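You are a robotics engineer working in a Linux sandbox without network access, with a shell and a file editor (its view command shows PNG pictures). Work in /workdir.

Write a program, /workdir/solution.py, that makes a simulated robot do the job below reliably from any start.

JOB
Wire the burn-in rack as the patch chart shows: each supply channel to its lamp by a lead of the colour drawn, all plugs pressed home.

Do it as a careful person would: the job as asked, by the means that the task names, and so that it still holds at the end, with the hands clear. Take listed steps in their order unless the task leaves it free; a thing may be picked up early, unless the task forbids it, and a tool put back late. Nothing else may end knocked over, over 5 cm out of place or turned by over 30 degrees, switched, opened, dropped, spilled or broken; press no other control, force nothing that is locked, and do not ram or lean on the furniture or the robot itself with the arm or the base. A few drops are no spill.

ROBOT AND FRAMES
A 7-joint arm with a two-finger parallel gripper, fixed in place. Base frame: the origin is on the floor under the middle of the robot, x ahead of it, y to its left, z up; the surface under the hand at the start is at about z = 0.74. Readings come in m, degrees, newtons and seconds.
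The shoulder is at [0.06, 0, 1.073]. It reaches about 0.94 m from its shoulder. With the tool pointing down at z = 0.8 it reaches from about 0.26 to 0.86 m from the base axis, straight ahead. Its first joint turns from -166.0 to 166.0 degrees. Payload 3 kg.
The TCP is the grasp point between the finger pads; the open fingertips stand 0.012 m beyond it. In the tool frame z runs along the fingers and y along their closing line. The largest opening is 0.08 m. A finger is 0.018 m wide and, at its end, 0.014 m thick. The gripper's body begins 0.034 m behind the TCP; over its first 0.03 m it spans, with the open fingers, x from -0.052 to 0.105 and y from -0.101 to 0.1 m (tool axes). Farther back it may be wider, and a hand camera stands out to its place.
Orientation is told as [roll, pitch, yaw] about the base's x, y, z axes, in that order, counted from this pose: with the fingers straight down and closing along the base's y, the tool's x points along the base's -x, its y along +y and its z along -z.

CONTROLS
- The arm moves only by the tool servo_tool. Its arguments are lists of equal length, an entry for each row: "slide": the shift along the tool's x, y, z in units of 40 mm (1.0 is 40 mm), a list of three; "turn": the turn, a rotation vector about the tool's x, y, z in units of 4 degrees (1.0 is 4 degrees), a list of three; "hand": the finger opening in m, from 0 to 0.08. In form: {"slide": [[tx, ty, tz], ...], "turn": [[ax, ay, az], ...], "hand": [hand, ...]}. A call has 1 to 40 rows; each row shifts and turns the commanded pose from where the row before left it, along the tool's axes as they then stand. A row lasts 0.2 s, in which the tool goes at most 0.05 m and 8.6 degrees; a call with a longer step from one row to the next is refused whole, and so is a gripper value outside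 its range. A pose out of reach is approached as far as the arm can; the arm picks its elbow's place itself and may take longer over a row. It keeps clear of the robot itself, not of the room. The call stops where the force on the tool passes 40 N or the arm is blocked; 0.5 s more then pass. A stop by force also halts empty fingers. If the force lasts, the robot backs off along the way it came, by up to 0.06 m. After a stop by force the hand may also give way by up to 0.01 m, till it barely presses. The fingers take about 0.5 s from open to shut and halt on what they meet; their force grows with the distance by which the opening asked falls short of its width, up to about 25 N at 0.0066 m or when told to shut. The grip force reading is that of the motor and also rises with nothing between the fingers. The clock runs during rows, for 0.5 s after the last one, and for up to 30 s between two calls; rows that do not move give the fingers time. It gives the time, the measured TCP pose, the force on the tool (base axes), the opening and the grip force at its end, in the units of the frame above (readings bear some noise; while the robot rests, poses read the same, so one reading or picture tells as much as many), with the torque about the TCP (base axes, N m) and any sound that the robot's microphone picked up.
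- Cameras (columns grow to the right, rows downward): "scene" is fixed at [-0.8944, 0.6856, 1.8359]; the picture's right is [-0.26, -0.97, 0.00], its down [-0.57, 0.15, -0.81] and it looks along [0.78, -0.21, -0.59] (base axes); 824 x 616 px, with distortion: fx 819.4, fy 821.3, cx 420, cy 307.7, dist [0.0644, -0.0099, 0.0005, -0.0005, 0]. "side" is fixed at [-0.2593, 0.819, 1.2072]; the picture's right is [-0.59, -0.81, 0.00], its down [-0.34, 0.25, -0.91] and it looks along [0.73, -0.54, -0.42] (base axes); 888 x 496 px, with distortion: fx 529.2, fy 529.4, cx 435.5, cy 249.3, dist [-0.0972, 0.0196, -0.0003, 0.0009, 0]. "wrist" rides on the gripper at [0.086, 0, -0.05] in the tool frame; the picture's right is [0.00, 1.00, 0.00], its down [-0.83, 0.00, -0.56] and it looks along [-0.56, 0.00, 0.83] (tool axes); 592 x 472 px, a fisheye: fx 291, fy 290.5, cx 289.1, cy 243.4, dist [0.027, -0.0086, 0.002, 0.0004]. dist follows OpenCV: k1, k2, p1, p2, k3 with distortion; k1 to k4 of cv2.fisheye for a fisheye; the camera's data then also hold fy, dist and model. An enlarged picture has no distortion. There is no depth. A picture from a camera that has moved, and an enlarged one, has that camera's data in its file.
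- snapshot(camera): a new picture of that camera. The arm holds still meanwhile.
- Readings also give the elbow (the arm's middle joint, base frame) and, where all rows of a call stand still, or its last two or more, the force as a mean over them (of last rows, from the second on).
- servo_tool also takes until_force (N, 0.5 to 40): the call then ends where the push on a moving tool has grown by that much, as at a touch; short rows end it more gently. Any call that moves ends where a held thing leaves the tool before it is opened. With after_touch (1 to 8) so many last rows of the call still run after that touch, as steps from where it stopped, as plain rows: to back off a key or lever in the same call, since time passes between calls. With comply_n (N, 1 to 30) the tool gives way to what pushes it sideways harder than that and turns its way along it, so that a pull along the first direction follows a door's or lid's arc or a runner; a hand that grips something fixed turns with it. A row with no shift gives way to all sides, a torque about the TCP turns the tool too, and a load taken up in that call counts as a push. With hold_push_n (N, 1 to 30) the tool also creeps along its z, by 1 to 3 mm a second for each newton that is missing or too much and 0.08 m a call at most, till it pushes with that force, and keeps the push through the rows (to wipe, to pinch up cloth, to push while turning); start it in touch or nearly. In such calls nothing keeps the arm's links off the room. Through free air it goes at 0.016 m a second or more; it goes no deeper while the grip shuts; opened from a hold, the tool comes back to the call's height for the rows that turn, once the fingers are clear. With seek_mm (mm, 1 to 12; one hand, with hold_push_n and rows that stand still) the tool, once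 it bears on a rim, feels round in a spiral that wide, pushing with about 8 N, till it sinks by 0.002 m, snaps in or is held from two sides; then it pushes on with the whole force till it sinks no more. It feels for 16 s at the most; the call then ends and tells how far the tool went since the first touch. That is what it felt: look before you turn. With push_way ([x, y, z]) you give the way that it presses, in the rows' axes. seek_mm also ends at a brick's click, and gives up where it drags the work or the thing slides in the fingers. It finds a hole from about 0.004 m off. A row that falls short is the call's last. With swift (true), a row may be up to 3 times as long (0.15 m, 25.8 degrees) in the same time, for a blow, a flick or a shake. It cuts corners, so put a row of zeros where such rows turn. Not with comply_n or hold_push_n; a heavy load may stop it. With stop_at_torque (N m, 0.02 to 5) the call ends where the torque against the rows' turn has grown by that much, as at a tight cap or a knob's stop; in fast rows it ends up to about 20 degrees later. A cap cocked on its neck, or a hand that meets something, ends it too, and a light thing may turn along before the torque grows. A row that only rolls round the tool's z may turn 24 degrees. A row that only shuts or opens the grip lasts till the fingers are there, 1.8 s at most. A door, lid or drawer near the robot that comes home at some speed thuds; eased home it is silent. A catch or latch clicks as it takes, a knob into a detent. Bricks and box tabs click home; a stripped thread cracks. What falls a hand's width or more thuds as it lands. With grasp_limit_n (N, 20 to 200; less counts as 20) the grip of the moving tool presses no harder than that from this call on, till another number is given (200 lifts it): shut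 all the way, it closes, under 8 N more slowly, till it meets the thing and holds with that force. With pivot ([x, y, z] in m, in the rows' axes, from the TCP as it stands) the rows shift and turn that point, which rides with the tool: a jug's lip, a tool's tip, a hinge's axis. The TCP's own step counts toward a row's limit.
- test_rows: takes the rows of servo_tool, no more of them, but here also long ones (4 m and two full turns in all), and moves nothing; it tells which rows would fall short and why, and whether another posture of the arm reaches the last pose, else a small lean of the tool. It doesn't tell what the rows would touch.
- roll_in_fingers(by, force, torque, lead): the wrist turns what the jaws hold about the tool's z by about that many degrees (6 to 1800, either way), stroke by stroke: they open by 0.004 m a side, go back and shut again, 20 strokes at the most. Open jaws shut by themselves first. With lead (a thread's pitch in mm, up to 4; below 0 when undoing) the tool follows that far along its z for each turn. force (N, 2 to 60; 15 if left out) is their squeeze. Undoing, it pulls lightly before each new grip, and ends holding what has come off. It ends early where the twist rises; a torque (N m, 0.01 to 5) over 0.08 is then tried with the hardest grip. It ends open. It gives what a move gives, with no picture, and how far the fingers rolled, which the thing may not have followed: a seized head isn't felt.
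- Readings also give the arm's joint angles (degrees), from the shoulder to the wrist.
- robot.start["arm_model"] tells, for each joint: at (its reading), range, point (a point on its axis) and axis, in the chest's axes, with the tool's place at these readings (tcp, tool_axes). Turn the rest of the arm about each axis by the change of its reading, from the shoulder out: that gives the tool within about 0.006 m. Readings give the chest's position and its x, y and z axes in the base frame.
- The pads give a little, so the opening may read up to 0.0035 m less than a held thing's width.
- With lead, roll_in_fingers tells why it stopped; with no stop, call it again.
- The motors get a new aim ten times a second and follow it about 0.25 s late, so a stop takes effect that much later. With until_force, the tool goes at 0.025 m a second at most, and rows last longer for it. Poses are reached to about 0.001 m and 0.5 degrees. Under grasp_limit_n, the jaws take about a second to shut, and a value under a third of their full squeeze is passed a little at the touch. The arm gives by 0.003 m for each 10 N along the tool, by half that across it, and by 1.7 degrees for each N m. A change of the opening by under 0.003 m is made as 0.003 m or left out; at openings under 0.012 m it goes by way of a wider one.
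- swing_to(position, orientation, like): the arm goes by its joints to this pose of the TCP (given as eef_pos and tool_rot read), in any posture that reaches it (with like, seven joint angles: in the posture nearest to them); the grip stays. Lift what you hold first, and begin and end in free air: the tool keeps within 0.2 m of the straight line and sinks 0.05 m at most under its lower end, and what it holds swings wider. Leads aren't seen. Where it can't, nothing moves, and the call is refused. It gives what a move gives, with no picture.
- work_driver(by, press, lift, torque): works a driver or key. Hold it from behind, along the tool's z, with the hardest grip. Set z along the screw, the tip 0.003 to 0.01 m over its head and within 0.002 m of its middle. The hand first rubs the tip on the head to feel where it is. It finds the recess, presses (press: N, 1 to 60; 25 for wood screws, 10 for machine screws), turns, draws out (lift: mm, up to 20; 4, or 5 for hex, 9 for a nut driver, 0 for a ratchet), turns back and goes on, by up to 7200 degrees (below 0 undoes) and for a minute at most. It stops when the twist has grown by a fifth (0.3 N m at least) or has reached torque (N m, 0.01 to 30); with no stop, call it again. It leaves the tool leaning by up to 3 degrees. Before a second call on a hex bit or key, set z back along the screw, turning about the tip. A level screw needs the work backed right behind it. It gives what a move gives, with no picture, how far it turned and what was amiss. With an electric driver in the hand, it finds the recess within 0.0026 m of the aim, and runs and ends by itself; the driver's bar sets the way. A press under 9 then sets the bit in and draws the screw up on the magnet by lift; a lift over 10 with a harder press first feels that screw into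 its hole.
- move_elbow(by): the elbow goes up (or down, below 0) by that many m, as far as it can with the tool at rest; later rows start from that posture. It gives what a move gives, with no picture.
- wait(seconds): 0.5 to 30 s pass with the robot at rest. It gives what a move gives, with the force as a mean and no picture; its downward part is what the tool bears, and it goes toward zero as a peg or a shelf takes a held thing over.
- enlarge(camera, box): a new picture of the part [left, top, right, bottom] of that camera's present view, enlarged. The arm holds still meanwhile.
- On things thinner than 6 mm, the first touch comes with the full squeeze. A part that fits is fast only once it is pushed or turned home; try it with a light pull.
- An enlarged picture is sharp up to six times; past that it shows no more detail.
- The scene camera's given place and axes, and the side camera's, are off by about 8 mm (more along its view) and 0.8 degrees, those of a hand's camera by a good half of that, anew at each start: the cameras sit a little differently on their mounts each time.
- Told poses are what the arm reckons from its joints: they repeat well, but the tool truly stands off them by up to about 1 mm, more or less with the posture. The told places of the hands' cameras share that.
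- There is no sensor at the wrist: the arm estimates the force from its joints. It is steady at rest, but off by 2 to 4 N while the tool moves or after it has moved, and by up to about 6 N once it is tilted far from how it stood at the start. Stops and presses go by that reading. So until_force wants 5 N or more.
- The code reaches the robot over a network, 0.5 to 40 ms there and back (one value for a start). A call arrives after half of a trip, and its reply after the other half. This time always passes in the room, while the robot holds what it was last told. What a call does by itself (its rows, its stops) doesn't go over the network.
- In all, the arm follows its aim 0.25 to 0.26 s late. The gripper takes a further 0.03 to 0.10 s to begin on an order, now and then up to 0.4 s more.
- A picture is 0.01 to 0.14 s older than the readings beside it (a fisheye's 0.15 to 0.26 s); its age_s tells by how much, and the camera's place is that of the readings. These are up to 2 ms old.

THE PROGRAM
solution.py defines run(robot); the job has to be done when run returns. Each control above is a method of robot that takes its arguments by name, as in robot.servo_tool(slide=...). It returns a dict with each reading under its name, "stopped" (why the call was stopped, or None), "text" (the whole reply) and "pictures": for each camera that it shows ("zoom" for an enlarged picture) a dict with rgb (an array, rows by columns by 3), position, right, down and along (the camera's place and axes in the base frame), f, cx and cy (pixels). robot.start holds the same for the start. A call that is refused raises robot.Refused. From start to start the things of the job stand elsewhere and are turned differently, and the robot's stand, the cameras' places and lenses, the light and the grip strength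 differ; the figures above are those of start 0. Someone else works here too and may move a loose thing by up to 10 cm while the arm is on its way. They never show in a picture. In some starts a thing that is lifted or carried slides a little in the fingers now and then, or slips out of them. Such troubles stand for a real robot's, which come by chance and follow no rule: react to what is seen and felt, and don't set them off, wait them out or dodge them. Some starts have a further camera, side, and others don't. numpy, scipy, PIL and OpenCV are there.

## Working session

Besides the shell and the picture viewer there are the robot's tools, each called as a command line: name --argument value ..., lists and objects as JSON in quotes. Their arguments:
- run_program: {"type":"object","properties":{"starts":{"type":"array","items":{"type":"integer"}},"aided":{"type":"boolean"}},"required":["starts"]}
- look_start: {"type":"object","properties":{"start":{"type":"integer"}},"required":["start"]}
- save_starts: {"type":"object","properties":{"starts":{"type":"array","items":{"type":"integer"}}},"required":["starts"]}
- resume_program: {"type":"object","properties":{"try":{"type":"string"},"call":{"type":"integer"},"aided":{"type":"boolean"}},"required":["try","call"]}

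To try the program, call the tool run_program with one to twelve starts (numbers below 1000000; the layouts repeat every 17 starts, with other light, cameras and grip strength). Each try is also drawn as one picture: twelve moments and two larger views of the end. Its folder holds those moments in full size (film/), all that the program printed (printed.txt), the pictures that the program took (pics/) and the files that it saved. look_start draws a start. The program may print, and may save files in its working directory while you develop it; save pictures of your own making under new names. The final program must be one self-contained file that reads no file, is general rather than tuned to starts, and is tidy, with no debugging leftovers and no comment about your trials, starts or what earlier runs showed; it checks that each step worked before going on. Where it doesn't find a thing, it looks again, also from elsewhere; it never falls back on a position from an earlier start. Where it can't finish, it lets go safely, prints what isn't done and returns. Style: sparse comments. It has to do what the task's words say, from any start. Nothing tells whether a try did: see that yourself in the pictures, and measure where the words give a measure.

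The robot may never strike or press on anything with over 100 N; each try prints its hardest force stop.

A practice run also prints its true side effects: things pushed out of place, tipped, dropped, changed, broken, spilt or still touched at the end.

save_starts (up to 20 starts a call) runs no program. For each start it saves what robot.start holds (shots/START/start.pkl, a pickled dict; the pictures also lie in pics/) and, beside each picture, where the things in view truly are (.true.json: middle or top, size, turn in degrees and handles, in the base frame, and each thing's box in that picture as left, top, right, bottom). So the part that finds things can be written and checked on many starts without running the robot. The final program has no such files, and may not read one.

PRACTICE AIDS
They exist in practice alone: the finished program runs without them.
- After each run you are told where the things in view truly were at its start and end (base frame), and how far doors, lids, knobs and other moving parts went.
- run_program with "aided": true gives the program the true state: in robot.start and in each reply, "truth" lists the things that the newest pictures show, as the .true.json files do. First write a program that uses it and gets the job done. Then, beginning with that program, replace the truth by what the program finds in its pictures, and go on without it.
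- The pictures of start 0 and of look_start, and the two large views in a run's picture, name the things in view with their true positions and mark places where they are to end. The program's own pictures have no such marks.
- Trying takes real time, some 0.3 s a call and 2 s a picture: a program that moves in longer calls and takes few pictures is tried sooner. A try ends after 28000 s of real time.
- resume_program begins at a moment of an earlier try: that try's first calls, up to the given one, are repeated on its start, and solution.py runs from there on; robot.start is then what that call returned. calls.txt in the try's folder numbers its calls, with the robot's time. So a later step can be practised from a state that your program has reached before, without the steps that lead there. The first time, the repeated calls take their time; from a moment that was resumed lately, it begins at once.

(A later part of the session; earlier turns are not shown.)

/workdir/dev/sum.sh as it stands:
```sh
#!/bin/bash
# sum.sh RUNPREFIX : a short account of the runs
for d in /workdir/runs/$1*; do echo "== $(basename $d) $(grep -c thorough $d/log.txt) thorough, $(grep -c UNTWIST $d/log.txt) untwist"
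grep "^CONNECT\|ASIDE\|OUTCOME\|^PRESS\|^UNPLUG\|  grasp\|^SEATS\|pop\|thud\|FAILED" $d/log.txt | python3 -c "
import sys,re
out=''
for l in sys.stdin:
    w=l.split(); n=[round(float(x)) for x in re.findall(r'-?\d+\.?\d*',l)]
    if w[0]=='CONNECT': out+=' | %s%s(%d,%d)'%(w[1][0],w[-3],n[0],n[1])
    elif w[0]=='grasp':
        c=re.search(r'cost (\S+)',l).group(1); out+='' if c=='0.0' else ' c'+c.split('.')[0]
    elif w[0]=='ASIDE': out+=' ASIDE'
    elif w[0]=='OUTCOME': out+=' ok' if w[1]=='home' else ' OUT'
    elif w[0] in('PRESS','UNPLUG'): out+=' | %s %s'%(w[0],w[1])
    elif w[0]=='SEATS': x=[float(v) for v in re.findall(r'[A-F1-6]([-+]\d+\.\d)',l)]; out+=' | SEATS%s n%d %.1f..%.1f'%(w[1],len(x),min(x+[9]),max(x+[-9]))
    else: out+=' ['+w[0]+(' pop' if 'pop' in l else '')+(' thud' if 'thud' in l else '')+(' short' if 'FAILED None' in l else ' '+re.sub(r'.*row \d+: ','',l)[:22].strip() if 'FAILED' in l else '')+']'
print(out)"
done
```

```bash
cd /workdir; dev/sum.sh 010; ls runs/010_start60 runs/010_start60/film; grep -v '^  #' runs/010_start60/log.txt | cut -c1-260 | sed -n 1,140p
```

```text
== 010_start54 0 thorough, 1 untwist
 | r1(-60,339) ok | rB(-72,398) c6 ok | b2(-94,179) ok | bA(-125,233) c10 ok | PRESS B | y4(-109,11) ok | yC(-101,102) c16 | yC(-62,129) c19 ok | yD(-118,-124) c6 ok | y3(-104,-63) ok | b6(-170,-290) ok | bE(-155,-351) ok | r5(-44,-175) c22 ok | rF(-84,-222) c6 ok | SEATS424 n12 -0.6..1.2
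== 010_start55 0 thorough, 1 untwist
 | y4(-97,26) ok | yC(-81,85) ok | r1(-114,287) ok | rB(-103,346) ok | y3(-120,-52) ok | yD(-108,-113) ok | b6(-80,-307) ok | bE(-153,-337) ok | r5(-45,-157) ok | rF(-43,-220) c7 ok | PRESS D | b2(-61,174) c9 ok | bA(-57,237) ok | SEATS399 n12 -0.1..0.9
== 010_start56 0 thorough, 1 untwist
 | y4(-85,11) ok | yC(-70,72) ok | b2(-136,67) ok | bA(-155,126) c11 ok | r1(-66,310) c11 ok | rB(-97,363) ok | r5(-178,-76) c5 ok | rF(-159,-142) ok | y3(-78,-54) c5 ok | yD(-87,-114) c8 ok | b6(-81,-282) ok | bE(-109,-338) c10 ok [#386 short] | SEATS387 n12 0.4..1.3
== 010_start58 0 thorough, 1 untwist
 | y3(-101,-41) ok | yD(-96,-103) ok | r5(-85,-171) c11 ok | rF(-77,-232) ok | yC(-56,149) ok | y4(-68,88) ok | r1(-118,317) ok | rB(-99,374) ok | b2(-118,173) c10 ok | bA(-144,230) c12 [#302 the force on the tool] | bA(-145,230) c12 [#323 the force on the tool] | bA(-145,230) c13 ASIDE | bA(-159,262) ok | bE(-168,-260) c1 ok | b6(-190,-201) ok | SEATS446 n12 0.4..1.1
== 010_start59 0 thorough, 1 untwist
 | b6(-170,-277) ok | bE(-134,-330) ok | r5(-65,-133) c6 ok | rF(-64,-194) ok | y3(-89,4) ok | yD(-89,-58) c4 ok | y4(-77,43) c2 ok | yC(-71,106) ok | r1(-86,289) ok | rB(-91,349) ok | b2(-120,134) c11 ok | bA(-97,206) c8 ok [#378 short] [#384 short] | SEATS385 n12 -0.1..0.9
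== 010_start60 4 thorough, 1 untwist
 | b6(-39,-306) ok | bE(-45,-367) c9 ok | r5(-72,-122) c10 ok | rF(-63,-183) ok | y3(-153,2) ok | yD(-122,-53) ok | yC(-87,134) ok | y4(-119,81) ok | r1(-107,309) c4 ok | rB(-87,365) ok | bA(-42,267) c10 [#328 the force on the tool] | bA(-42,267) c10 [#349 the force on the tool] [#352 pop] | rB(-24,288) c15 [#369 the force on the tool] OUT [#378 the force on the tool] | rB(-95,332) ASIDE | rB(-112,350) ok | bA(-44,268) c9 ASIDE | bA(-101,308) ok | b2(-58,200) c10 [#497 the force on the tool] | b2(-42,174) c17 [#533 the force on the tool] | b2(-57,218) cinf ASIDE [#555 pop the force on the tool] | b2(-60,208) c17 [#590 the force on the tool] | b2(-45,197) c38 OUT | yC(-38,209) c12 [#651 the force on the tool] | yC(-37,209) c12 ASIDE | b2(-78,75) cinf ASIDE | yC(-155,235) c25 [#728 the force on the tool] | yC(-140,248) c29 | b2(-64,171) c9 ok | yC(-29,133) c26 ASIDE | yC(-165,75) c4 ok | SEATS844 n12 -0.3..1.3
runs/010_start60:
calls.txt
film
film.png
log.txt
meta.pkl
pics
printed.txt
solution.py

runs/010_start60/film:
00_0s.png
01_38s.png
02_93s.png
03_145s.png
04_240s.png
05_337s.png
06_525s.png
07_718s.png
08_892s.png
09_1065s.png
10_1332s.png
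11_1509s.png
survey [-0.47 -1.16 -0.   -0.12  0.12  0.16 -1.53  0.26  0.56 -0.49] [2 5 7 6 7 7 7 7 6 7 5 2] 0.8919936497401602
signs [0.97 0.98 0.98 0.98 0.99 0.96] [0.3  0.56 0.54 0.17 0.63 0.68]
signs [0.99 0.97 0.99 0.98 0.98 0.98] [ 0.67 -0.    0.68  0.52  0.71  0.66]
UNTWIST [25.7, 20.0, -8.3, 98.7, -3.9, 74.9, -25.9]
STOCK 35
   red ['-72,-120,6/7 0.87', '-63,-182,6/4 0.86', '-107,309,7/-14 0.86', '-91,368,7/-14 0.84'] [35, 620, 620]
   yellow ['-153,2,6/31 0.85', '-121,-52,6/34 0.84', '-119,81,6/-32 0.80', '-88,134,6/-29 0.78'] [42, 606, 606]
   blue ['-59,207,7/-14 0.87', '-38,-305,6/-5 0.86', '-42,266,7/-11 0.85', '-45,-367,6/-6 0.83'] [50, 623, 623]
CONNECT blue [ -38.65 -305.93    6.38] 6 try 1
  inspect 43 [ -38.94 -306.03    7.93] yaw -6 pitch 1 [0.83, 0.9, 0.88, 0.91] 
  grasp [ -41.92 -305.73   16.4 ] slide [0. 0. 0.] cost 0.0 clutter 1028
   held [-0.89  0.    8.91] -> [-0.63  0.53  8.16] pitch 0.0 -> -1.2 [0.89] 
   depth 4.5 F [-10.11   0.22   4.5 ]
  OUTCOME home
STOCK 63
   red ['-90,369,6/-14 0.85', '-106,309,6/-15 0.84', '-62,-182,7/3 0.83', '-71,-121,6/8 0.61'] [16, 620, 620]
   yellow ['-153,1,6/31 0.83', '-121,-53,7/34 0.82', '-119,80,6/-32 0.79', '-87,134,6/-29 0.77'] [14, 606, 606]
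   blue ['6+0.1 0.84', '-44,-366,7/-31 0.86', '-58,207,6/-15 0.83', '-41,267,6/-11 0.83'] [16, 619, 619]
CONNECT blue [ -44.55 -366.88    7.51] E try 1
  inspect 71 [ -44.61 -366.77    7.67] yaw -31 pitch -0 [0.75, 0.9, 0.86, 0.83] 
  grasp [ -47.19 -365.23   19.98] slide [0. 0. 0.] cost 9.0 clutter 135
   held [ 0.24 -0.   12.67] -> [ 0.4   0.49 12.21] pitch 0.1 -> 0.4 [0.94] 
   depth 4.2 F [-7.85 -0.21  3.1 ]
  OUTCOME home
STOCK 91
   red ['-63,-182,7/4 0.88', '-106,309,6/-14 0.87', '-90,368,6/-14 0.85', '-71,-121,6/7 0.69'] [31, 620, 620]
   yellow ['-121,-53,7/34 0.84', '-153,1,6/32 0.82', '-87,134,7/-29 0.81', '-119,80,7/-31 0.79'] [13, 606, 606]
   blue ['6+0.3 0.84', 'E+0.6 0.82', '-42,267,7/-11 0.84', '-58,207,7/-14 0.84'] [-15, 617, 617]
CONNECT red [ -71.83 -121.55    6.94] 5 try 1
  inspect 99 [ -71.8  -121.33    7.6 ] yaw 8 pitch 1 [0.88, 0.67, 0.88, 0.86] 
  grasp [ -74.77 -121.72   16.03] slide [ -3.77 -24.71  14.01] cost 10.2 clutter 2997
   held [-0.63  0.    8.81] -> [-0.03  0.51  8.3 ] pitch 0.1 -> -1.9 [0.89] 
   depth 4.5 F [-7.28 -0.07  3.9 ]
  OUTCOME home
STOCK 121
   red ['5-0.4 0.87', '-62,-183,7/8 0.86', '-90,368,6/-14 0.86', '-106,308,7/-14 0.86'] [25, 619, 619]
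   yellow ['-153,1,7/31 0.84', '-121,-53,7/33 0.82', '-87,134,7/-29 0.80', '-119,80,7/-32 0.79'] [16, 606, 606]
   blue ['6+0.1 0.81', 'E+0.7 0.84', '-58,206,7/-14 0.85', '-42,266,7/-11 0.84'] [0, 617, 617]
CONNECT red [ -62.81 -183.28    7.81] F try 1
  inspect 129 [ -62.37 -183.26    7.25] yaw 8 pitch 2 [0.88, 0.75, 0.88, 0.86] 
  grasp [ -65.34 -183.7    15.66] slide [0. 0. 0.] cost 0.0 clutter 1850
   held [-0.28  0.    9.11] -> [0.49 0.5  8.3 ] pitch -0.1 -> -2.4 [0.91] 
   depth 3.2 F [-7.92 -0.28  1.7 ]
  OUTCOME home
STOCK 149
   red ['5-0.1 0.87', 'F+0.4 0.80', '-90,368,6/-14 0.85', '-106,308,7/-14 0.85'] [-28, 622, 622]
   yellow ['-121,-53,7/32 0.85', '-153,1,7/31 0.84', '-119,80,7/-32 0.79', '-87,134,7/-29 0.78'] [16, 606, 606]
   blue ['6+0.2 0.84', 'E+0.6 0.84', '-58,206,7/-14 0.85', '-42,266,7/-11 0.84'] [-2, 617, 617]
CONNECT yellow [-153.08    1.63    7.32] 3 try 1
  inspect 157 [-152.84    2.06    7.89] yaw 33 pitch -0 [0.86, 0.86, 0.75, 0.83] 
  grasp [-155.37    0.45   16.39] slide [0. 0. 0.] cost 0.0 clutter 2179
   held [-0.63 -0.    8.45] -> [-0.17  0.41  8.62] pitch 0.1 -> 0.3 [0.9] 
   depth 3.5 F [-8.06 -1.13  0.9 ]
  OUTCOME home
STOCK 177
   red ['5-0.2 0.87', 'F+0.3 0.82', '-106,309,7/-14 0.87', '-90,368,7/-14 0.84'] [-28, 622, 622]
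   yellow ['3-0.3 0.82', '-121,-53,7/33 0.81', '-87,134,6/-29 0.80', '-119,80,6/-32 0.78'] [13, 605, 606]
   blue ['6+0.2 0.85', 'E+0.5 0.85', '-58,207,6/-15 0.84', '-42,267,6/-11 0.83'] [0, 617, 617]
CONNECT yellow [-121.54  -53.14    7.07] D try 1
  inspect 185 [-121.43  -52.75    7.62] yaw 33 pitch 0 [0.8, 0.85, 0.84, 0.87] 
  grasp [-123.95  -54.37   16.11] slide [0. 0. 0.] cost 0.0 clutter 1394
   held [-0.29 -0.    9.05] -> [-0.1   0.63  8.  ] pitch 0.0 -> -1.0 [0.9] 
   depth 3.7 F [-9.12 -0.77  4.  ]
  OUTCOME home
STOCK 205
   red ['5-0.3 0.87', 'F+0.3 0.80', '-106,308,7/-14 0.87', '-90,368,7/-14 0.85'] [-27, 622, 622]
   yellow ['3-0.4 0.82', 'D-0.2 0.77', '-87,134,7/-29 0.79', '-119,80,7/-32 0.79'] [-10, 609, 609]
   blue ['6+0.1 0.83', 'E+0.4 0.84', '-58,206,7/-14 0.85', '-42,266,7/-12 0.84'] [8, 617, 617]
CONNECT yellow [-87.42 134.01   7.03] C try 1
  inspect 213 [-87.17 134.25   7.18] yaw -30 pitch 1 [0.87, 0.87, 0.8, 0.87] 
  grasp [-89.77 135.76  15.64] slide [0. 0. 0.] cost 0.0 clutter 2037
   held [-1.15  0.    9.24] -> [-0.96  0.52  8.42] pitch 0.1 -> -0.7 [0.88] 
   depth 3.2 F [-7.92 -1.69  3.2 ]
  OUTCOME home
STOCK 233
   red ['5-0.0 0.87', 'F+0.1 0.76', '-106,308,7/-14 0.88', '-90,368,7/-14 0.85'] [-25, 622, 622]
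   yellow ['C-0.8 0.80', '3-0.4 0.81', 'D-0.2 0.77', '-119,80,7/-31 0.78'] [-15, 609, 610]
   blue ['6+0.3 0.85', 'E+0.6 0.83', '-42,266,7/-12 0.84', '-56,207,6/-20 0.58'] [19, 617, 617]
CONNECT yellow [-119.27   80.69    7.19] 4 try 1
  inspect 241 [-118.95   80.77    7.68] yaw -32 pitch 1 [0.78, 0.74, 0.87, 0.87] 
  grasp [-121.5    82.35   16.13] slide [0. 0. 0.] cost 0.0 clutter 570
   held [-0.64 -0.    7.8 ] -> [-0.67  0.43  7.17] pitch -0.2 -> -0.9 [0.86] 
   depth 3.5 F [-8.41 -0.49  1.8 ]
  OUTCOME home
STOCK 261
   red ['5-0.4 0.85', 'F+0.5 0.77', '-90,368,7/-14 0.85', '-106,308,7/-14 0.84'] [-27, 622, 622]
   yellow ['C-1.0 0.79', '3-0.4 0.81', '4-0.7 0.81', 'D-0.1 0.77'] [-12, 347, 367]
   blue ['6+0.0 0.83', 'E+0.3 0.79', '-42,266,7/-11 0.83', '-57,201,7/10 0.59'] [33, 617, 617]
CONNECT red [-106.79  308.81    7.33] 1 try 1
  inspect 269 [-106.63  309.03    7.78] yaw -15 pitch 1 [0.85, 0.87, 0.8, 0.9] 
  grasp [-109.52  309.82   20.03] slide [0. 0. 0.] cost 4.7 clutter 2134
   held [ 0.69  0.   12.72] -> [ 0.94  0.58 12.27] pitch 0.1 -> -1.4 [0.97] 
   depth 4.2 F [-9.26 -1.2   3.6 ]
  OUTCOME home
STOCK 289
   red ['1-0.7 0.84', '5-0.1 0.88', 'F+0.4 0.80', '-87,365,7/44 0.87'] [-29, 618, 618]
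   yellow ['C-1.0 0.82', '3-0.5 0.81', '4-0.7 0.80', 'D-0.1 0.81'] [-5, 349, 375]
   blue ['6+0.1 0.84', 'E+0.5 0.84', '-42,266,7/-11 0.83', '-57,200,8/11 0.59'] [49, 617, 617]
CONNECT red [-87.47 365.32   7.49] B try 1
  inspect 297 [-86.69 366.42   7.63] yaw 45 pitch 1 [0.83, 0.9, 0.82, 0.87] 
  grasp [-88.82 364.32  16.07] slide [0. 0. 0.] cost 0.0 clutter 752
   held [-0.86  0.    9.05] -> [-0.73  0.5   8.56] pitch -0.2 -> -0.6 [0.86] 
   depth 3.4 F [-8.49 -2.54  3.7 ]
  OUTCOME home
STOCK 317
   red ['B-0.8 0.86', '1-0.7 0.83', '5-0.1 0.85', 'F+0.4 0.79'] [-59, 616, 616]
   yellow ['C-1.0 0.78', '3-0.7 0.81', '4-0.6 0.78', 'D-0.1 0.77'] [-1, 349, 378]
   blue ['6+0.2 0.85', 'E+0.5 0.87', '-42,266,6/-10 0.82', '-57,200,7/12 0.57'] [50, 617, 617]
CONNECT blue [-42.38 266.92   6.76] A try 1
  inspect 325 [-41.92 266.98   7.63] yaw -11 pitch 1 [0.78, 0.91, 0.63, 0.86] 
  grasp [-44.87 267.56  16.1 ] slide [ -4.62 -23.55  13.92] cost 10.2 clutter 2979
STOCK 338
   red ['B-2.5 0.74', '1-0.3 0.86', '5-0.1 0.86', 'F+0.5 0.79'] [-59, 616, 616]
   yellow ['C-0.9 0.80', '3-0.2 0.80', '4-0.3 0.81', 'D-0.1 0.76'] [-1, 351, 379]
   blue ['6+0.3 0.83', 'E+0.8 0.82', '-42,266,6/-11 0.84', '-57,201,7/11 0.60'] [50, 617, 617]
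CONNECT blue [-42.13 266.95   6.91] A try 2
  inspect 346 [-42.34 266.96   7.81] yaw -11 pitch 1 [0.8, 0.91, 0.51, 0.89] 
  grasp [-45.29 267.54  16.24] slide [ -4.66 -23.54  14.01] cost 10.1 clutter 3022
STOCK 359
   red ['1-0.4 0.84', '5-0.2 0.86', 'F+0.4 0.76', '-24,288,8/2 0.73'] [-12, 616, 616]
   yellow ['C-0.8 0.80', '3-0.3 0.82', '4-0.4 0.79', 'D-0.1 0.79'] [-1, 350, 379]
   blue ['6+0.3 0.86', 'E+0.5 0.84', '-41,267,6/-10 0.75', '-57,201,7/12 0.57'] [54, 617, 617]
CONNECT red [-24.1  288.5    8.45] B try 2
  inspect 367 [-24.89 288.43   8.84] yaw 3 pitch 3 [0.78, 0.83, 0.57, 0.8] 
  grasp [-27.88 288.29  21.01] slide [6.99 0.34 0.  ] cost 15.1 clutter 2549
   held [ 3.6  0.  15.2] -> [ 3.53  0.63 15.38] pitch -0.0 -> -4.5 [0.96] 
  OUTCOME out
STOCK 387
   red ['1-0.6 0.84', '5-0.4 0.85', 'F+0.5 0.80', '-94,332,7/36 0.89'] [-15, 617, 618]
   yellow ['C-1.1 0.81', '3-0.5 0.81', '4-0.7 0.80', 'D+0.1 0.77'] [4, 347, 381]
   blue ['6+0.3 0.81', 'E+0.6 0.81', '-44,268,6/-6 0.85', '-57,200,8/12 0.58'] [47, 617, 617]
CONNECT red [-94.94 332.08   7.19] B try 3
  inspect 395 [-94.44 332.56   7.75] yaw 37 pitch 0 [0.81, 0.89, 0.86, 0.91] 
  grasp [-96.83 330.75  16.23] slide [0. 0. 0.] cost 0.0 clutter 1228
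  ASIDE [-29.63 -22.33   5.95] yaw 37 slide [0. 0. 0.] cost 6.0 to [-100.    332.08    7.  ]
STOCK 408
   red ['1-0.4 0.86', '5-0.2 0.85', 'F+0.5 0.81', '-111,349,7/47 0.87'] [-29, 618, 618]
   yellow ['C-0.9 0.80', '3-0.5 0.79', '4-0.6 0.79', 'D+0.0 0.79'] [-1, 351, 380]
   blue ['6+0.3 0.81', 'E+0.7 0.82', '-44,268,7/-6 0.82', '-57,201,8/12 0.55'] [52, 617, 617]
CONNECT red [-111.96  349.63    7.37] B try 4
```

```bash
cd /workdir; cat dev/dbg_head.py; cat dev/t_insp.py; cat dev/t_stock.py; cat dev/mont.py; cat dev/ed.py; cat dev/off.py
```

```text
import pickle as _pk, time as _time
np.set_printoptions(precision=2, suppress=True, linewidth=220)
_LOG = open('log.txt', 'w'); _META = []; _T0 = _time.time()
def dbg(*a): print(*a, file=_LOG, flush=True)
class Spy:
    def __init__(s, robot): s._r = robot; s.n = 0; s.start = robot.start; s.Refused = robot.Refused; s.truth = None
    def __getattr__(s, name):
        f = getattr(s._r, name)
        def call(**kw):
            rep = f(**kw); s.n += 1
            if rep.get('truth'): s.truth = rep['truth']
            for p in rep.get('pictures', {}).values(): p['call'] = s.n; p['truth'] = rep.get('truth')
            return rep
        return call
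_view_of, _follow = Arm.view_of, Arm.follow
def _v(self, picture, *a, **k):
    v = _view_of(self, picture, *a, **k)
    if 'call' in picture:
        _META.append(dict(pic={k: x for k, x in picture.items() if k != 'rgb'}, position=v.position, axes=v.axes, tool=(self.position, self.axes), frame=(self.origin, self.turn), err=self.camera_error, gap=self.gap))
        _pk.dump(_META, open('meta.pkl', 'wb'))
    return v
def _f(self, poses, *a, **k):
    ok = _follow(self, poses, *a, **k); r = self.reply
    dbg('  #%d t=%.0f/%.0f' % (self.robot.n, r['time_s'], _time.time() - _T0), 'to', np.round(poses[-1][0], 1), 'err', np.round(self.position - poses[-1][0], 1), 'yaw %.0f' % self.yaw, 'F', np.round(self.force, 0), 'gap %.1f' % self.gap, 'J', ' '.join('%d' % j for j in r['joint angles']), self.heard, '' if ok else 'FAILED %s' % r['stopped'])
    return ok
Arm.view_of, Arm.follow = _v, _f
def dbg2(*a): pass
def truth_near(arm, plug):
    T = [((np.array(x['centre']) * 1000 - arm.origin) @ arm.turn, x) for x in arm.robot.truth or [] if 'plug' in x['name']]
    if not T: return ''
    c, x = min(T, key=lambda t: np.linalg.norm(t[0] - plug.centre))
    return 'TRUTH off %s yaw %.0f tilt %s' % (np.round(plug.centre - c, 1), wrap(plug.yaw - x['yaw'] - 90 + bearing(arm.turn[:, 0])), x['tilt']) if np.linalg.norm(c - plug.centre) < 15 else ''
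# t_insp.py RUN CALL... : redo inspections offline and draw clutter
from off import *
import off
class FakeArm:
    def __init__(s,v): s.origin,s.turn=v.meta['frame']
def redo(run,call):
    log=open(f'../runs/{run}/log.txt').read().split('\n')
    i=[k for k,l in enumerate(log) if l.startswith(f'  inspect {call} ')][0]
    colour=[l for l in log[:i] if l.startswith('CONNECT')][-1].split()[1]
    n=[float(x) for x in re.findall(r'-?\d+\.?\d*',log[i])]
    V=list(views_of(run,lambda c:call-7<=c<=call).values())[-4:]
    p=fit_loose(Plug(colour,np.array(n[1:4]),attitude(n[4],n[5])),V)
    cable=trace(p,V,90)[0][0]
    return V,p,cable,clutter_round(p,cable,V)
def crop(v,p,R=95,S=380):
    X,Y=np.mgrid[R:-R:S*1j,R:-R:S*1j]; return np.ascontiguousarray(v.warp(v.rgb,np.stack([X,Y,0*X],-1)+p.centre)[:,:,::-1])
if __name__=='__main__':
  ims=[]
  for a in sys.argv[1:]:
    if 'start' in a: run=a; continue
    V,p,cable,(P,own)=redo(run,int(a)); arm=FakeArm(V[0])
    ims+=[np.clip(crop(v,p)*1.4,0,255).astype(np.uint8) for v in V]
    im=np.full((380,380,3),40,np.uint8); px=lambda q:np.int32(np.stack([190-2*(q[...,1]-p.centre[1]),190-2*(q[...,0]-p.centre[0])],-1))
    cm=cv2.applyColorMap(np.arange(256,dtype=np.uint8)[None],cv2.COLORMAP_JET)[0]
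    for k in np.argsort(P[:,2]): cv2.circle(im,tuple(map(int,px(P[k]))),2,(150,150,150) if own[k] else tuple(map(int,cm[int(min(255,P[k,2]*5.5))])),-1)
    cv2.polylines(im,[px(p.place(np.array([[13,7,0],[13,-7,0],[-13,-7,0],[-13,7,0]])))],True,(255,255,255))
    g=min(plug_grasps(arm,p,(P,own)),key=lambda g:g.cost); g2=min(cable_grasps(arm,cable,(P,own)),key=lambda g:g.cost)
    for gg,c in ((g,(255,0,255)),(g2,(255,255,255))):
      for s in (1,-1): cv2.polylines(im,[px(gg.landing+np.array([[9,s*13,0],[9,s*27,0],[-9,s*27,0],[-9,s*13,0]])@attitude(bearing(gg.axes[:,1])-90).T)],True,c)
    cv2.putText(im,'%s c %.0f z %.0f lift %.0f; cable %.0f'%(a,g.cost,g.place[2],g.landing[2]-g.place[2],g2.cost),(4,14),0,0.45,(255,255,255)); ims.append(im)
  mont(ims,"../view/a.png",5,380,380)
# t_stock.py RUN CALL... : redo stock-taking offline
from off import *
from t_trace import ortho
from t_leads import CHART
import time
def stock_views(run,call):
    V=views_of(run,lambda c:call-26<c<=call); C=sorted(V)
    n=10 if V[C[-1]].tcp[2]<250 else 3
    return [V[c] for c in C[-n:]]
if __name__=='__main__':
  ims=[]
  for a in sys.argv[1:]:
    if 'start' in a: run=a; continue
    V=stock_views(run,int(a)); im,px=ortho(V,1.1); im=np.clip(im*1.3,0,255).astype(np.uint8); t=time.time(); print(run,a)
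    for c in os.environ.get('C','red,yellow,blue').split(','):
        for l in find_leads(V,c,CHART,[])[0]:
            cv2.polylines(im,[px(l.path)],False,(255,255,255),1)
        for p in loose_plugs(V,c,[]) if os.environ.get('P') else []: cv2.polylines(im,[px(p.place(np.array([[23,0,0],[13,-7,0],[-13,-7,0],[-13,7,0],[13,7,0]])))],True,(255,255,255))
    print('%.1fs'%(time.time()-t)); cv2.putText(im,a,(4,350),0,0.5,(255,255,255)); ims.append(im)
  mont(ims,'../view/a.png',2,910,355)
import sys,cv2,numpy as np
def mont(files,out,cols=3,w=660,h=None,label=True):
    ims=[]
    for f in files:
        im=cv2.imread(f) if isinstance(f,str) else f
        hh=h or int(w*0.8)
        s=min(w/im.shape[1],hh/im.shape[0])
        r=cv2.resize(im,None,fx=s,fy=s,interpolation=cv2.INTER_AREA if s<1 else cv2.INTER_CUBIC)
        c=np.zeros((hh,w,3),np.uint8); c[:min(hh,r.shape[0]),:min(w,r.shape[1])]=r[:hh,:w]
        if label and isinstance(f,str): cv2.putText(c,f.split('/')[-1],(4,16),0,0.5,(0,255,0),1)
        ims.append(c)
    while len(ims)%cols: ims.append(np.zeros_like(ims[0]))
    cv2.imwrite(out,np.vstack([np.hstack(ims[i:i+cols]) for i in range(0,len(ims),cols)]))
if __name__=='__main__':
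    mont(sys.argv[4:],sys.argv[1],int(sys.argv[2]),int(sys.argv[3]))
def sub(f, a, b):
    s=open(f).read(); assert s.count(a)==1, (f,s.count(a),a); open(f,'w').write(s.replace(a,b))
def between(f, a, b, new):
    s=open(f).read(); i=s.index(a); j=s.index(b,i) if b else len(s); open(f,'w').write(s[:i]+new+s[j:])
A,B,C,D,E=['/workdir/src/'+n+'.py' for n in ('a_core','b_rack','c_leads','d_hand','e_job')]
import sys,glob,pickle,os
import numpy as np,cv2
sys.path.insert(0,'/workdir/dev')
from mont import mont
np.set_printoptions(precision=2,suppress=True,linewidth=220)
def dbg(*a): print(*a)
def dbg2(*a):
    if os.environ.get("V"): print(*a)
for f in sorted(glob.glob('/workdir/src/*.py')): exec(compile(open(f).read(),f,'exec'))
def views_of(run,only=None):
    out={}
    F=sorted([f for f in glob.glob(f"/workdir/runs/{run}/pics/*.png") if not os.path.basename(f).startswith('000_')],key=lambda f:int(os.path.basename(f).split('_')[0]))
    M=pickle.load(open(f'/workdir/runs/{run}/meta.pkl','rb'))
    if len(F)!=len(M): print('pictures',len(F),'meta',len(M))
    for m,f in zip(M,F):
        p=dict(m['pic'])
        if only and not only(p['call']): continue
        p['rgb']=cv2.imread(f)[:,:,::-1].copy()
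        v=View(p,m['position'],m['axes']); v.meta=m; v.tool_axes=m['tool'][1]; v.tcp=m['tool'][0]; out[p['call']]=v
    return out
def truth_of(v):
    o,T=v.meta['frame']
    return [(x['name'].split()[0],(np.array(x['centre'])*1000-o)@T,x['yaw']+90-bearing(T[:,0]),x['tilt']) for x in v.picture['truth'] or [] if 'plug' in x['name']]
```

```bash
cd /workdir; grep -n -A16 'inspect 325' runs/010_start60/log.txt | cut -c1-220; grep -n -A14 'inspect 346' runs/010_start60/log.txt | cut -c1-220; grep -n -A14 'inspect 299' runs/010_start58/log.txt | cut -c1-220; cd dev; python3 t_insp.py 010_start60 325 494 530 010_start58 299
```

```text
333:  inspect 325 [-41.92 266.98   7.63] yaw -11 pitch 1 [0.78, 0.91, 0.63, 0.86] 
334-  grasp [-44.87 267.56  16.1 ] slide [ -4.62 -23.55  13.92] cost 10.2 clutter 2979
335-  #326 t=550/950 to [-60.3 246.1  72. ] err [ 0.3 -0.3 -0.3] yaw -11 F [ 0. -2.  0.] gap 26.4 J 57 30 3 121 -30 16 54  
336-  #327 t=553/956 to [-49.5 244.   30. ] err [-0.4  0.1  0.3] yaw -11 F [-1. -1.  2.] gap 26.2 J 59 37 0 117 -31 13 55  
337-  #328 t=555/961 to [-44.9 267.6  30. ] err [ -2.6 -10.8   0.5] yaw -11 F [-1. -3.  1.] gap 25.8 J 60 38 1 116 -31 14 56  FAILED stopped in row 5: the force on the tool changed by as much as was asked; the commanded 
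338-  #329 t=555/963 to [-47.4 256.8  31.2] err [ 0.7 -0.4 -0.4] yaw -11 F [-2. -3. -0.] gap 25.9 J 59 38 1 116 -30 14 55  
339-  #330 t=557/967 to [-47.4 256.8  31.2] err [ 0.6 -0.6 -0.3] yaw -11 F [-2. -4.  0.] gap 29.1 J 59 38 1 116 -30 14 55  
340-  #331 t=558/970 to [-57.2 258.   82. ] err [ 0.1  0.3 -0.2] yaw -11 F [-0. -1. -2.] gap 29.8 J 57 30 4 120 -28 18 53  
341-  #332 t=559/971 to [-70.  258.3 150. ] err [1.1 0.1 0.2] yaw -0 F [-1. -0. -1.] gap 29.8 J 45 22 18 119 -15 35 29  
342-  #333 t=561/972 to [-115  220  270] err [ 0.8 -0.1  0.2] yaw 0 F [-2. -2. -2.] gap 29.8 J 38 12 23 110 0 72 16  
343-  #335 t=563/976 to [-115    0  270] err [-0.6  0.   0. ] yaw 0 F [-1. -1. -1.] gap 29.8 J 25 9 14 114 -3 72 -4  
344-  #337 t=566/979 to [-115 -220  270] err [-1.2 -0.  -0.4] yaw -0 F [-2. -1.  0.] gap 29.8 J 13 19 5 99 -8 75 -22  
345-STOCK 338
346-   red ['B-2.5 0.74', '1-0.3 0.86', '5-0.1 0.86', 'F+0.5 0.79'] [-59, 616, 616]
347-   yellow ['C-0.9 0.80', '3-0.2 0.80', '4-0.3 0.81', 'D-0.1 0.76'] [-1, 351, 379]
348-   blue ['6+0.3 0.83', 'E+0.8 0.82', '-42,266,6/-11 0.84', '-57,201,7/11 0.60'] [50, 617, 617]
349-CONNECT blue [-42.13 266.95   6.91] A try 2
354:  inspect 346 [-42.34 266.96   7.81] yaw -11 pitch 1 [0.8, 0.91, 0.51, 0.89] 
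355-  grasp [-45.29 267.54  16.24] slide [ -4.66 -23.54  14.01] cost 10.1 clutter 3022
356-  #347 t=586/1014 to [-61.1 246.2  72. ] err [ 0.1 -0.5  0.1] yaw -11 F [-0. -1.  1.] gap 25.8 J 59 30 0 122 -28 15 53  
357-  #348 t=589/1018 to [-49.9 244.   30.3] err [-0.4 -0.6  0.6] yaw -11 F [-0. -1.  1.] gap 25.8 J 60 37 -1 118 -29 12 54  
358-  #349 t=591/1022 to [-45.3 267.5  30.3] err [-2.2 -7.9 -0.7] yaw -11 F [-2. -5.  1.] gap 25.0 J 62 38 0 116 -29 13 55  FAILED stopped in row 6: the force on the tool changed by as much as was asked; the commanded po
359-  #350 t=591/1023 to [-47.4 259.6  30.2] err [ 0.   0.  -0.7] yaw -11 F [-3. -5.  1.] gap 25.0 J 62 38 0 116 -29 13 55  
360-  #351 t=594/1026 to [-47.4 259.6  30.2] err [-0.4 -2.1 -0.4] yaw -11 F [-2. -5.  0.] gap 28.8 J 62 38 0 116 -29 13 55  
361-  #352 t=595/1029 to [-59.1 259.6  82. ] err [1.4 4.  0.9] yaw -11 F [ 0. -2.  0.] gap 29.4 J 61 30 1 120 -27 17 54 pop 
362-  #353 t=596/1030 to [-70.  263.6 150. ] err [-0.2 -0.8 -0.8] yaw 0 F [ 0. -1. -2.] gap 29.4 J 48 22 16 119 -13 35 28  
363-  #354 t=598/1032 to [-115  220  270] err [0.1 0.5 0. ] yaw -0 F [-1. -1. -1.] gap 29.4 J 40 12 20 110 0 72 16  
364-  #356 t=600/1035 to [-115    0  270] err [ 0.8 -0.4  0.4] yaw 0 F [ 1. -1. -0.] gap 29.4 J 27 9 11 113 -3 72 -4  
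365-  #358 t=602/1039 to [-115 -220  270] err [ 0.5 -0.2  0.9] yaw 0 F [-1. -1. -1.] gap 29.4 J 16 19 2 98 -7 75 -23  
366-STOCK 359
367-   red ['1-0.4 0.84', '5-0.2 0.86', 'F+0.4 0.76', '-24,288,8/2 0.73'] [-12, 616, 616]
368-   yellow ['C-0.8 0.80', '3-0.3 0.82', '4-0.4 0.79', 'D-0.1 0.79'] [-1, 350, 379]
305:  inspect 299 [-144.26  230.83    6.8 ] yaw 25 pitch 1 [0.85, 0.91, 0.92, 0.94] 
306-  grasp [-146.99  229.59   15.5 ] slide [-57.29 -26.2    0.  ] cost 12.4 clutter 812
307-  #300 t=502/861 to [-218.5  196.9   72. ] err [ 0.4 -0.8 -0.2] yaw 25 F [ 0.  0. -0.] gap 25.9 J 62 16 2 148 -71 0 67  
308-  #301 t=505/863 to [-204.3  203.4   15.5] err [ 0.7 -0.2 -0.4] yaw 25 F [-1. -1.  1.] gap 25.9 J 64 29 0 135 -103 -1 98  
309-  #302 t=508/870 to [-147.   229.6   15.5] err [-27.1 -13.5   0. ] yaw 25 F [-0. -2.  0.] gap 26.2 J 66 31 -1 133 -87 -1 83  FAILED stopped in row 9: the force on the tool changed by as much as was asked; the command
310-  #303 t=508/872 to [-174.1  216.1   16.2] err [-0.9  0.6 -0.2] yaw 25 F [ 0. -2.  0.] gap 26.2 J 65 31 0 133 -85 -1 80  
311-  #304 t=510/876 to [-174.1  216.1   16.2] err [-0.6  0.4 -0. ] yaw 25 F [-1. -1. -0.] gap 30.0 J 65 31 0 133 -85 -1 80  
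312-  #305 t=511/878 to [-188.5  209.9   82. ] err [-0.3 -0.4 -0.5] yaw 25 F [-0. -1. -1.] gap 30.0 J 51 17 15 145 -60 3 55  
313-  #306 t=513/879 to [-188.9  209.5  150. ] err [-0.1  0.  -0.1] yaw -0 F [-0. -1. -1.] gap 30.0 J 36 4 38 146 -12 26 41  
314-  #307 t=514/881 to [-115  220  270] err [-0.3  0.1  0. ] yaw -0 F [-1.  0. -1.] gap 30.0 J 34 11 38 113 0 70 28  
315-  #309 t=517/884 to [-115    0  270] err [-0.4  0.5  0.8] yaw 0 F [-0. -0. -0.] gap 30.0 J 20 0 28 125 0 69 3  
316-  #311 t=519/887 to [-115 -220  270] err [-0.1  0.1  0. ] yaw -0 F [ 0.  1. -0.] gap 30.0 J 8 5 16 119 -6 70 -16  
317-STOCK 312
318-   red ['B-0.3 0.86', '1-0.6 0.86', '5-0.6 0.88', 'F-0.7 0.84'] [-49, 616, 616]
319-   yellow ['C-0.9 0.82', '3-0.7 0.78', '4-0.7 0.79', 'D-1.1 0.82'] [-62, 32, 340]Traceback (most recent call last):
  File "/workdir/dev/t_insp.py", line 21, in <module>
    V,p,cable,(P,own)=redo(run,int(a)); arm=FakeArm(V[0])
                      ~~~~^^^^^^^^^^^^
  File "/workdir/dev/t_insp.py", line 8, in redo
    i=[k for k,l in enumerate(log) if l.startswith(f'  inspect {call} ')][0]
      ~~~~~~~~~~~~~~~~~~~~~~~~~~~~~~~~~~~~~~~~~~~~~~~~~~~~~~~~~~~~~~~~~~~^^^
IndexError: list index out of range
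```

View /workdir/view/a.png

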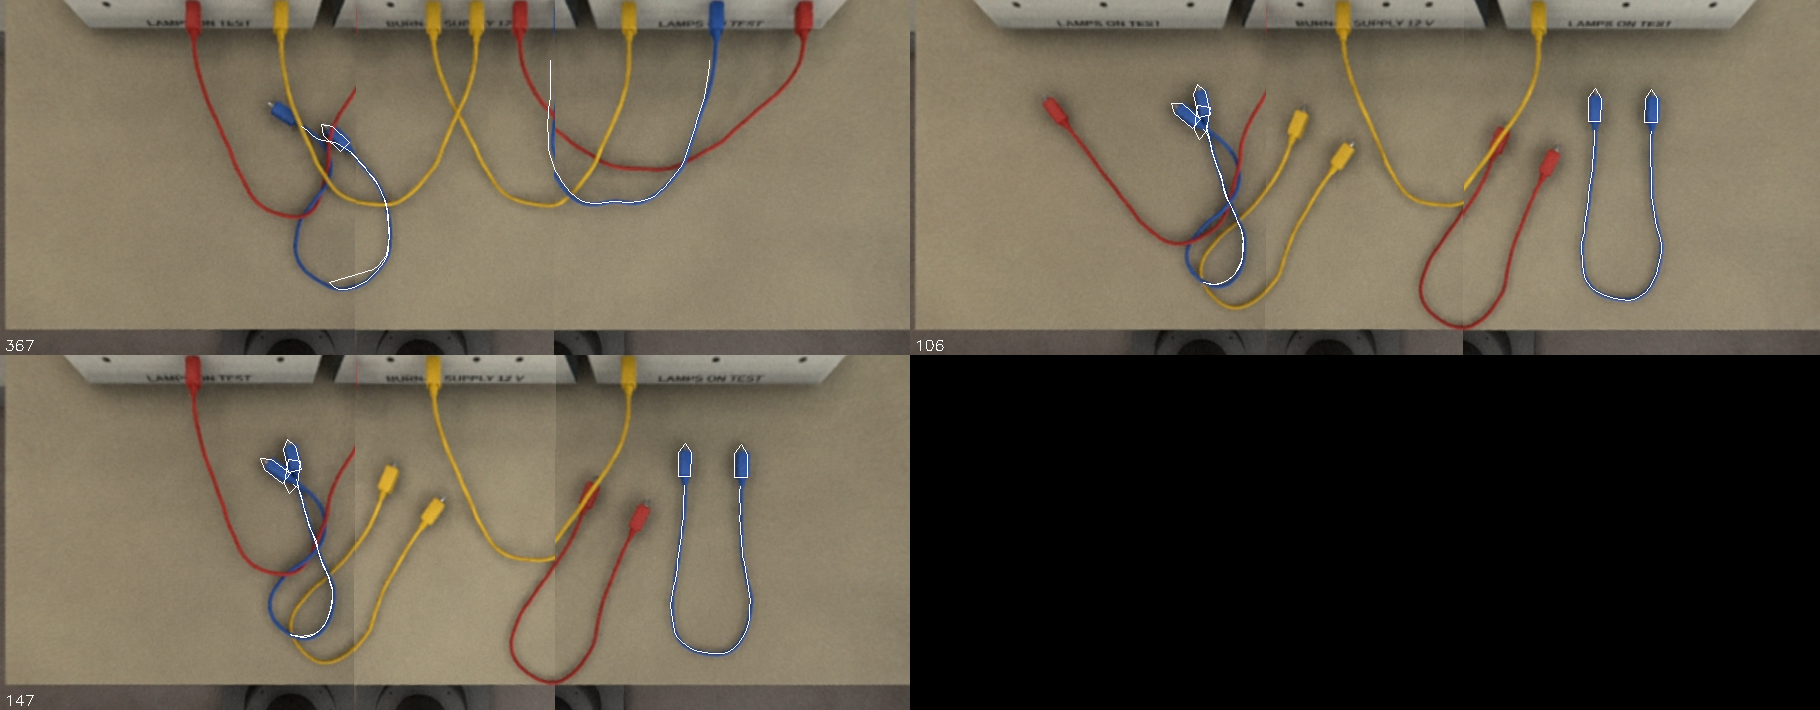

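```bash
cd /workdir; grep '  inspect' runs/010_start60/log.txt | cut -c1-80 | tail -20; cd dev; python3 t_insp.py 010_start60 325 $(grep '  inspect' ../runs/010_start60/log.txt | awk '$2>480 && $2<535 {print $2}') 010_start58 299
```

```text
  inspect 325 [-41.92 266.98   7.63] yaw -11 pitch 1 [0.78, 0.91, 0.63, 0.86] 
  inspect 346 [-42.34 266.96   7.81] yaw -11 pitch 1 [0.8, 0.91, 0.51, 0.89] 
  inspect 367 [-24.89 288.43   8.84] yaw 3 pitch 3 [0.78, 0.83, 0.57, 0.8] 
  inspect 395 [-94.44 332.56   7.75] yaw 37 pitch 0 [0.81, 0.89, 0.86, 0.91] 
  inspect 416 [-111.37  350.04    7.28] yaw 48 pitch 1 [0.84, 0.85, 0.87, 0.86] 
  inspect 444 [-43.84 268.25   7.8 ] yaw -7 pitch -0 [0.75, 0.93, 0.67, 0.9] 
  inspect 465 [-100.68  308.05    7.78] yaw -8 pitch 0 [0.82, 0.91, 0.9, 0.87] 
  inspect 493 [-57.9  200.47   8.98] yaw 17 pitch -7 [0.91, 0.19, 0.89, 0.91] 
  inspect 529 [-41.26 174.81   8.3 ] yaw 14 pitch -7 [0.57, 0.72, 0.59, 0.67] 
  inspect 551 [-56.61 218.45  10.2 ] yaw 45 pitch -13 [0.88, 0.9, 0.93, 0.95] 
  inspect 586 [-59.91 208.58   9.11] yaw 26 pitch -10 [0.58, 0.87, 0.52, 0.93] 
  inspect 608 [-44.68 197.88   8.57] yaw 34 pitch -4 [0.8, 0.76, 0.87, 0.9] 
  inspect 649 [-37.8  209.52  15.  ] yaw -25 pitch -36 [0.84, 0.86, 0.91, 0.84] 
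  inspect 669 [-37.84 209.49  14.86] yaw -25 pitch -36 [0.85, 0.77, 0.91, 0.74] 
  inspect 704 [-77.69  74.74  11.54] yaw -79 pitch -25 [0.91, 0.93, 0.92, 0.87] 
  inspect 725 [-155.25  235.97    8.39] yaw 27 pitch -0 [0.61, 0.74, 0.7, 0.72] 
  inspect 746 [-139.7   249.26    9.3 ] yaw 34 pitch 2 [0.76, 0.83, 0.69, 0.74] 
  inspect 767 [-63.44 171.37   9.95] yaw -40 pitch -0 [0.87, 0.86, 0.84, 0.92] 
  inspect 795 [-30.32 133.57  14.49] yaw -27 pitch -32 [0.74, 0.83, 0.76, 0.68] 
  inspect 816 [-165.44   76.71   12.84] yaw 55 pitch 9 [0.66, 0.63, 0.61, 0.66] 
```

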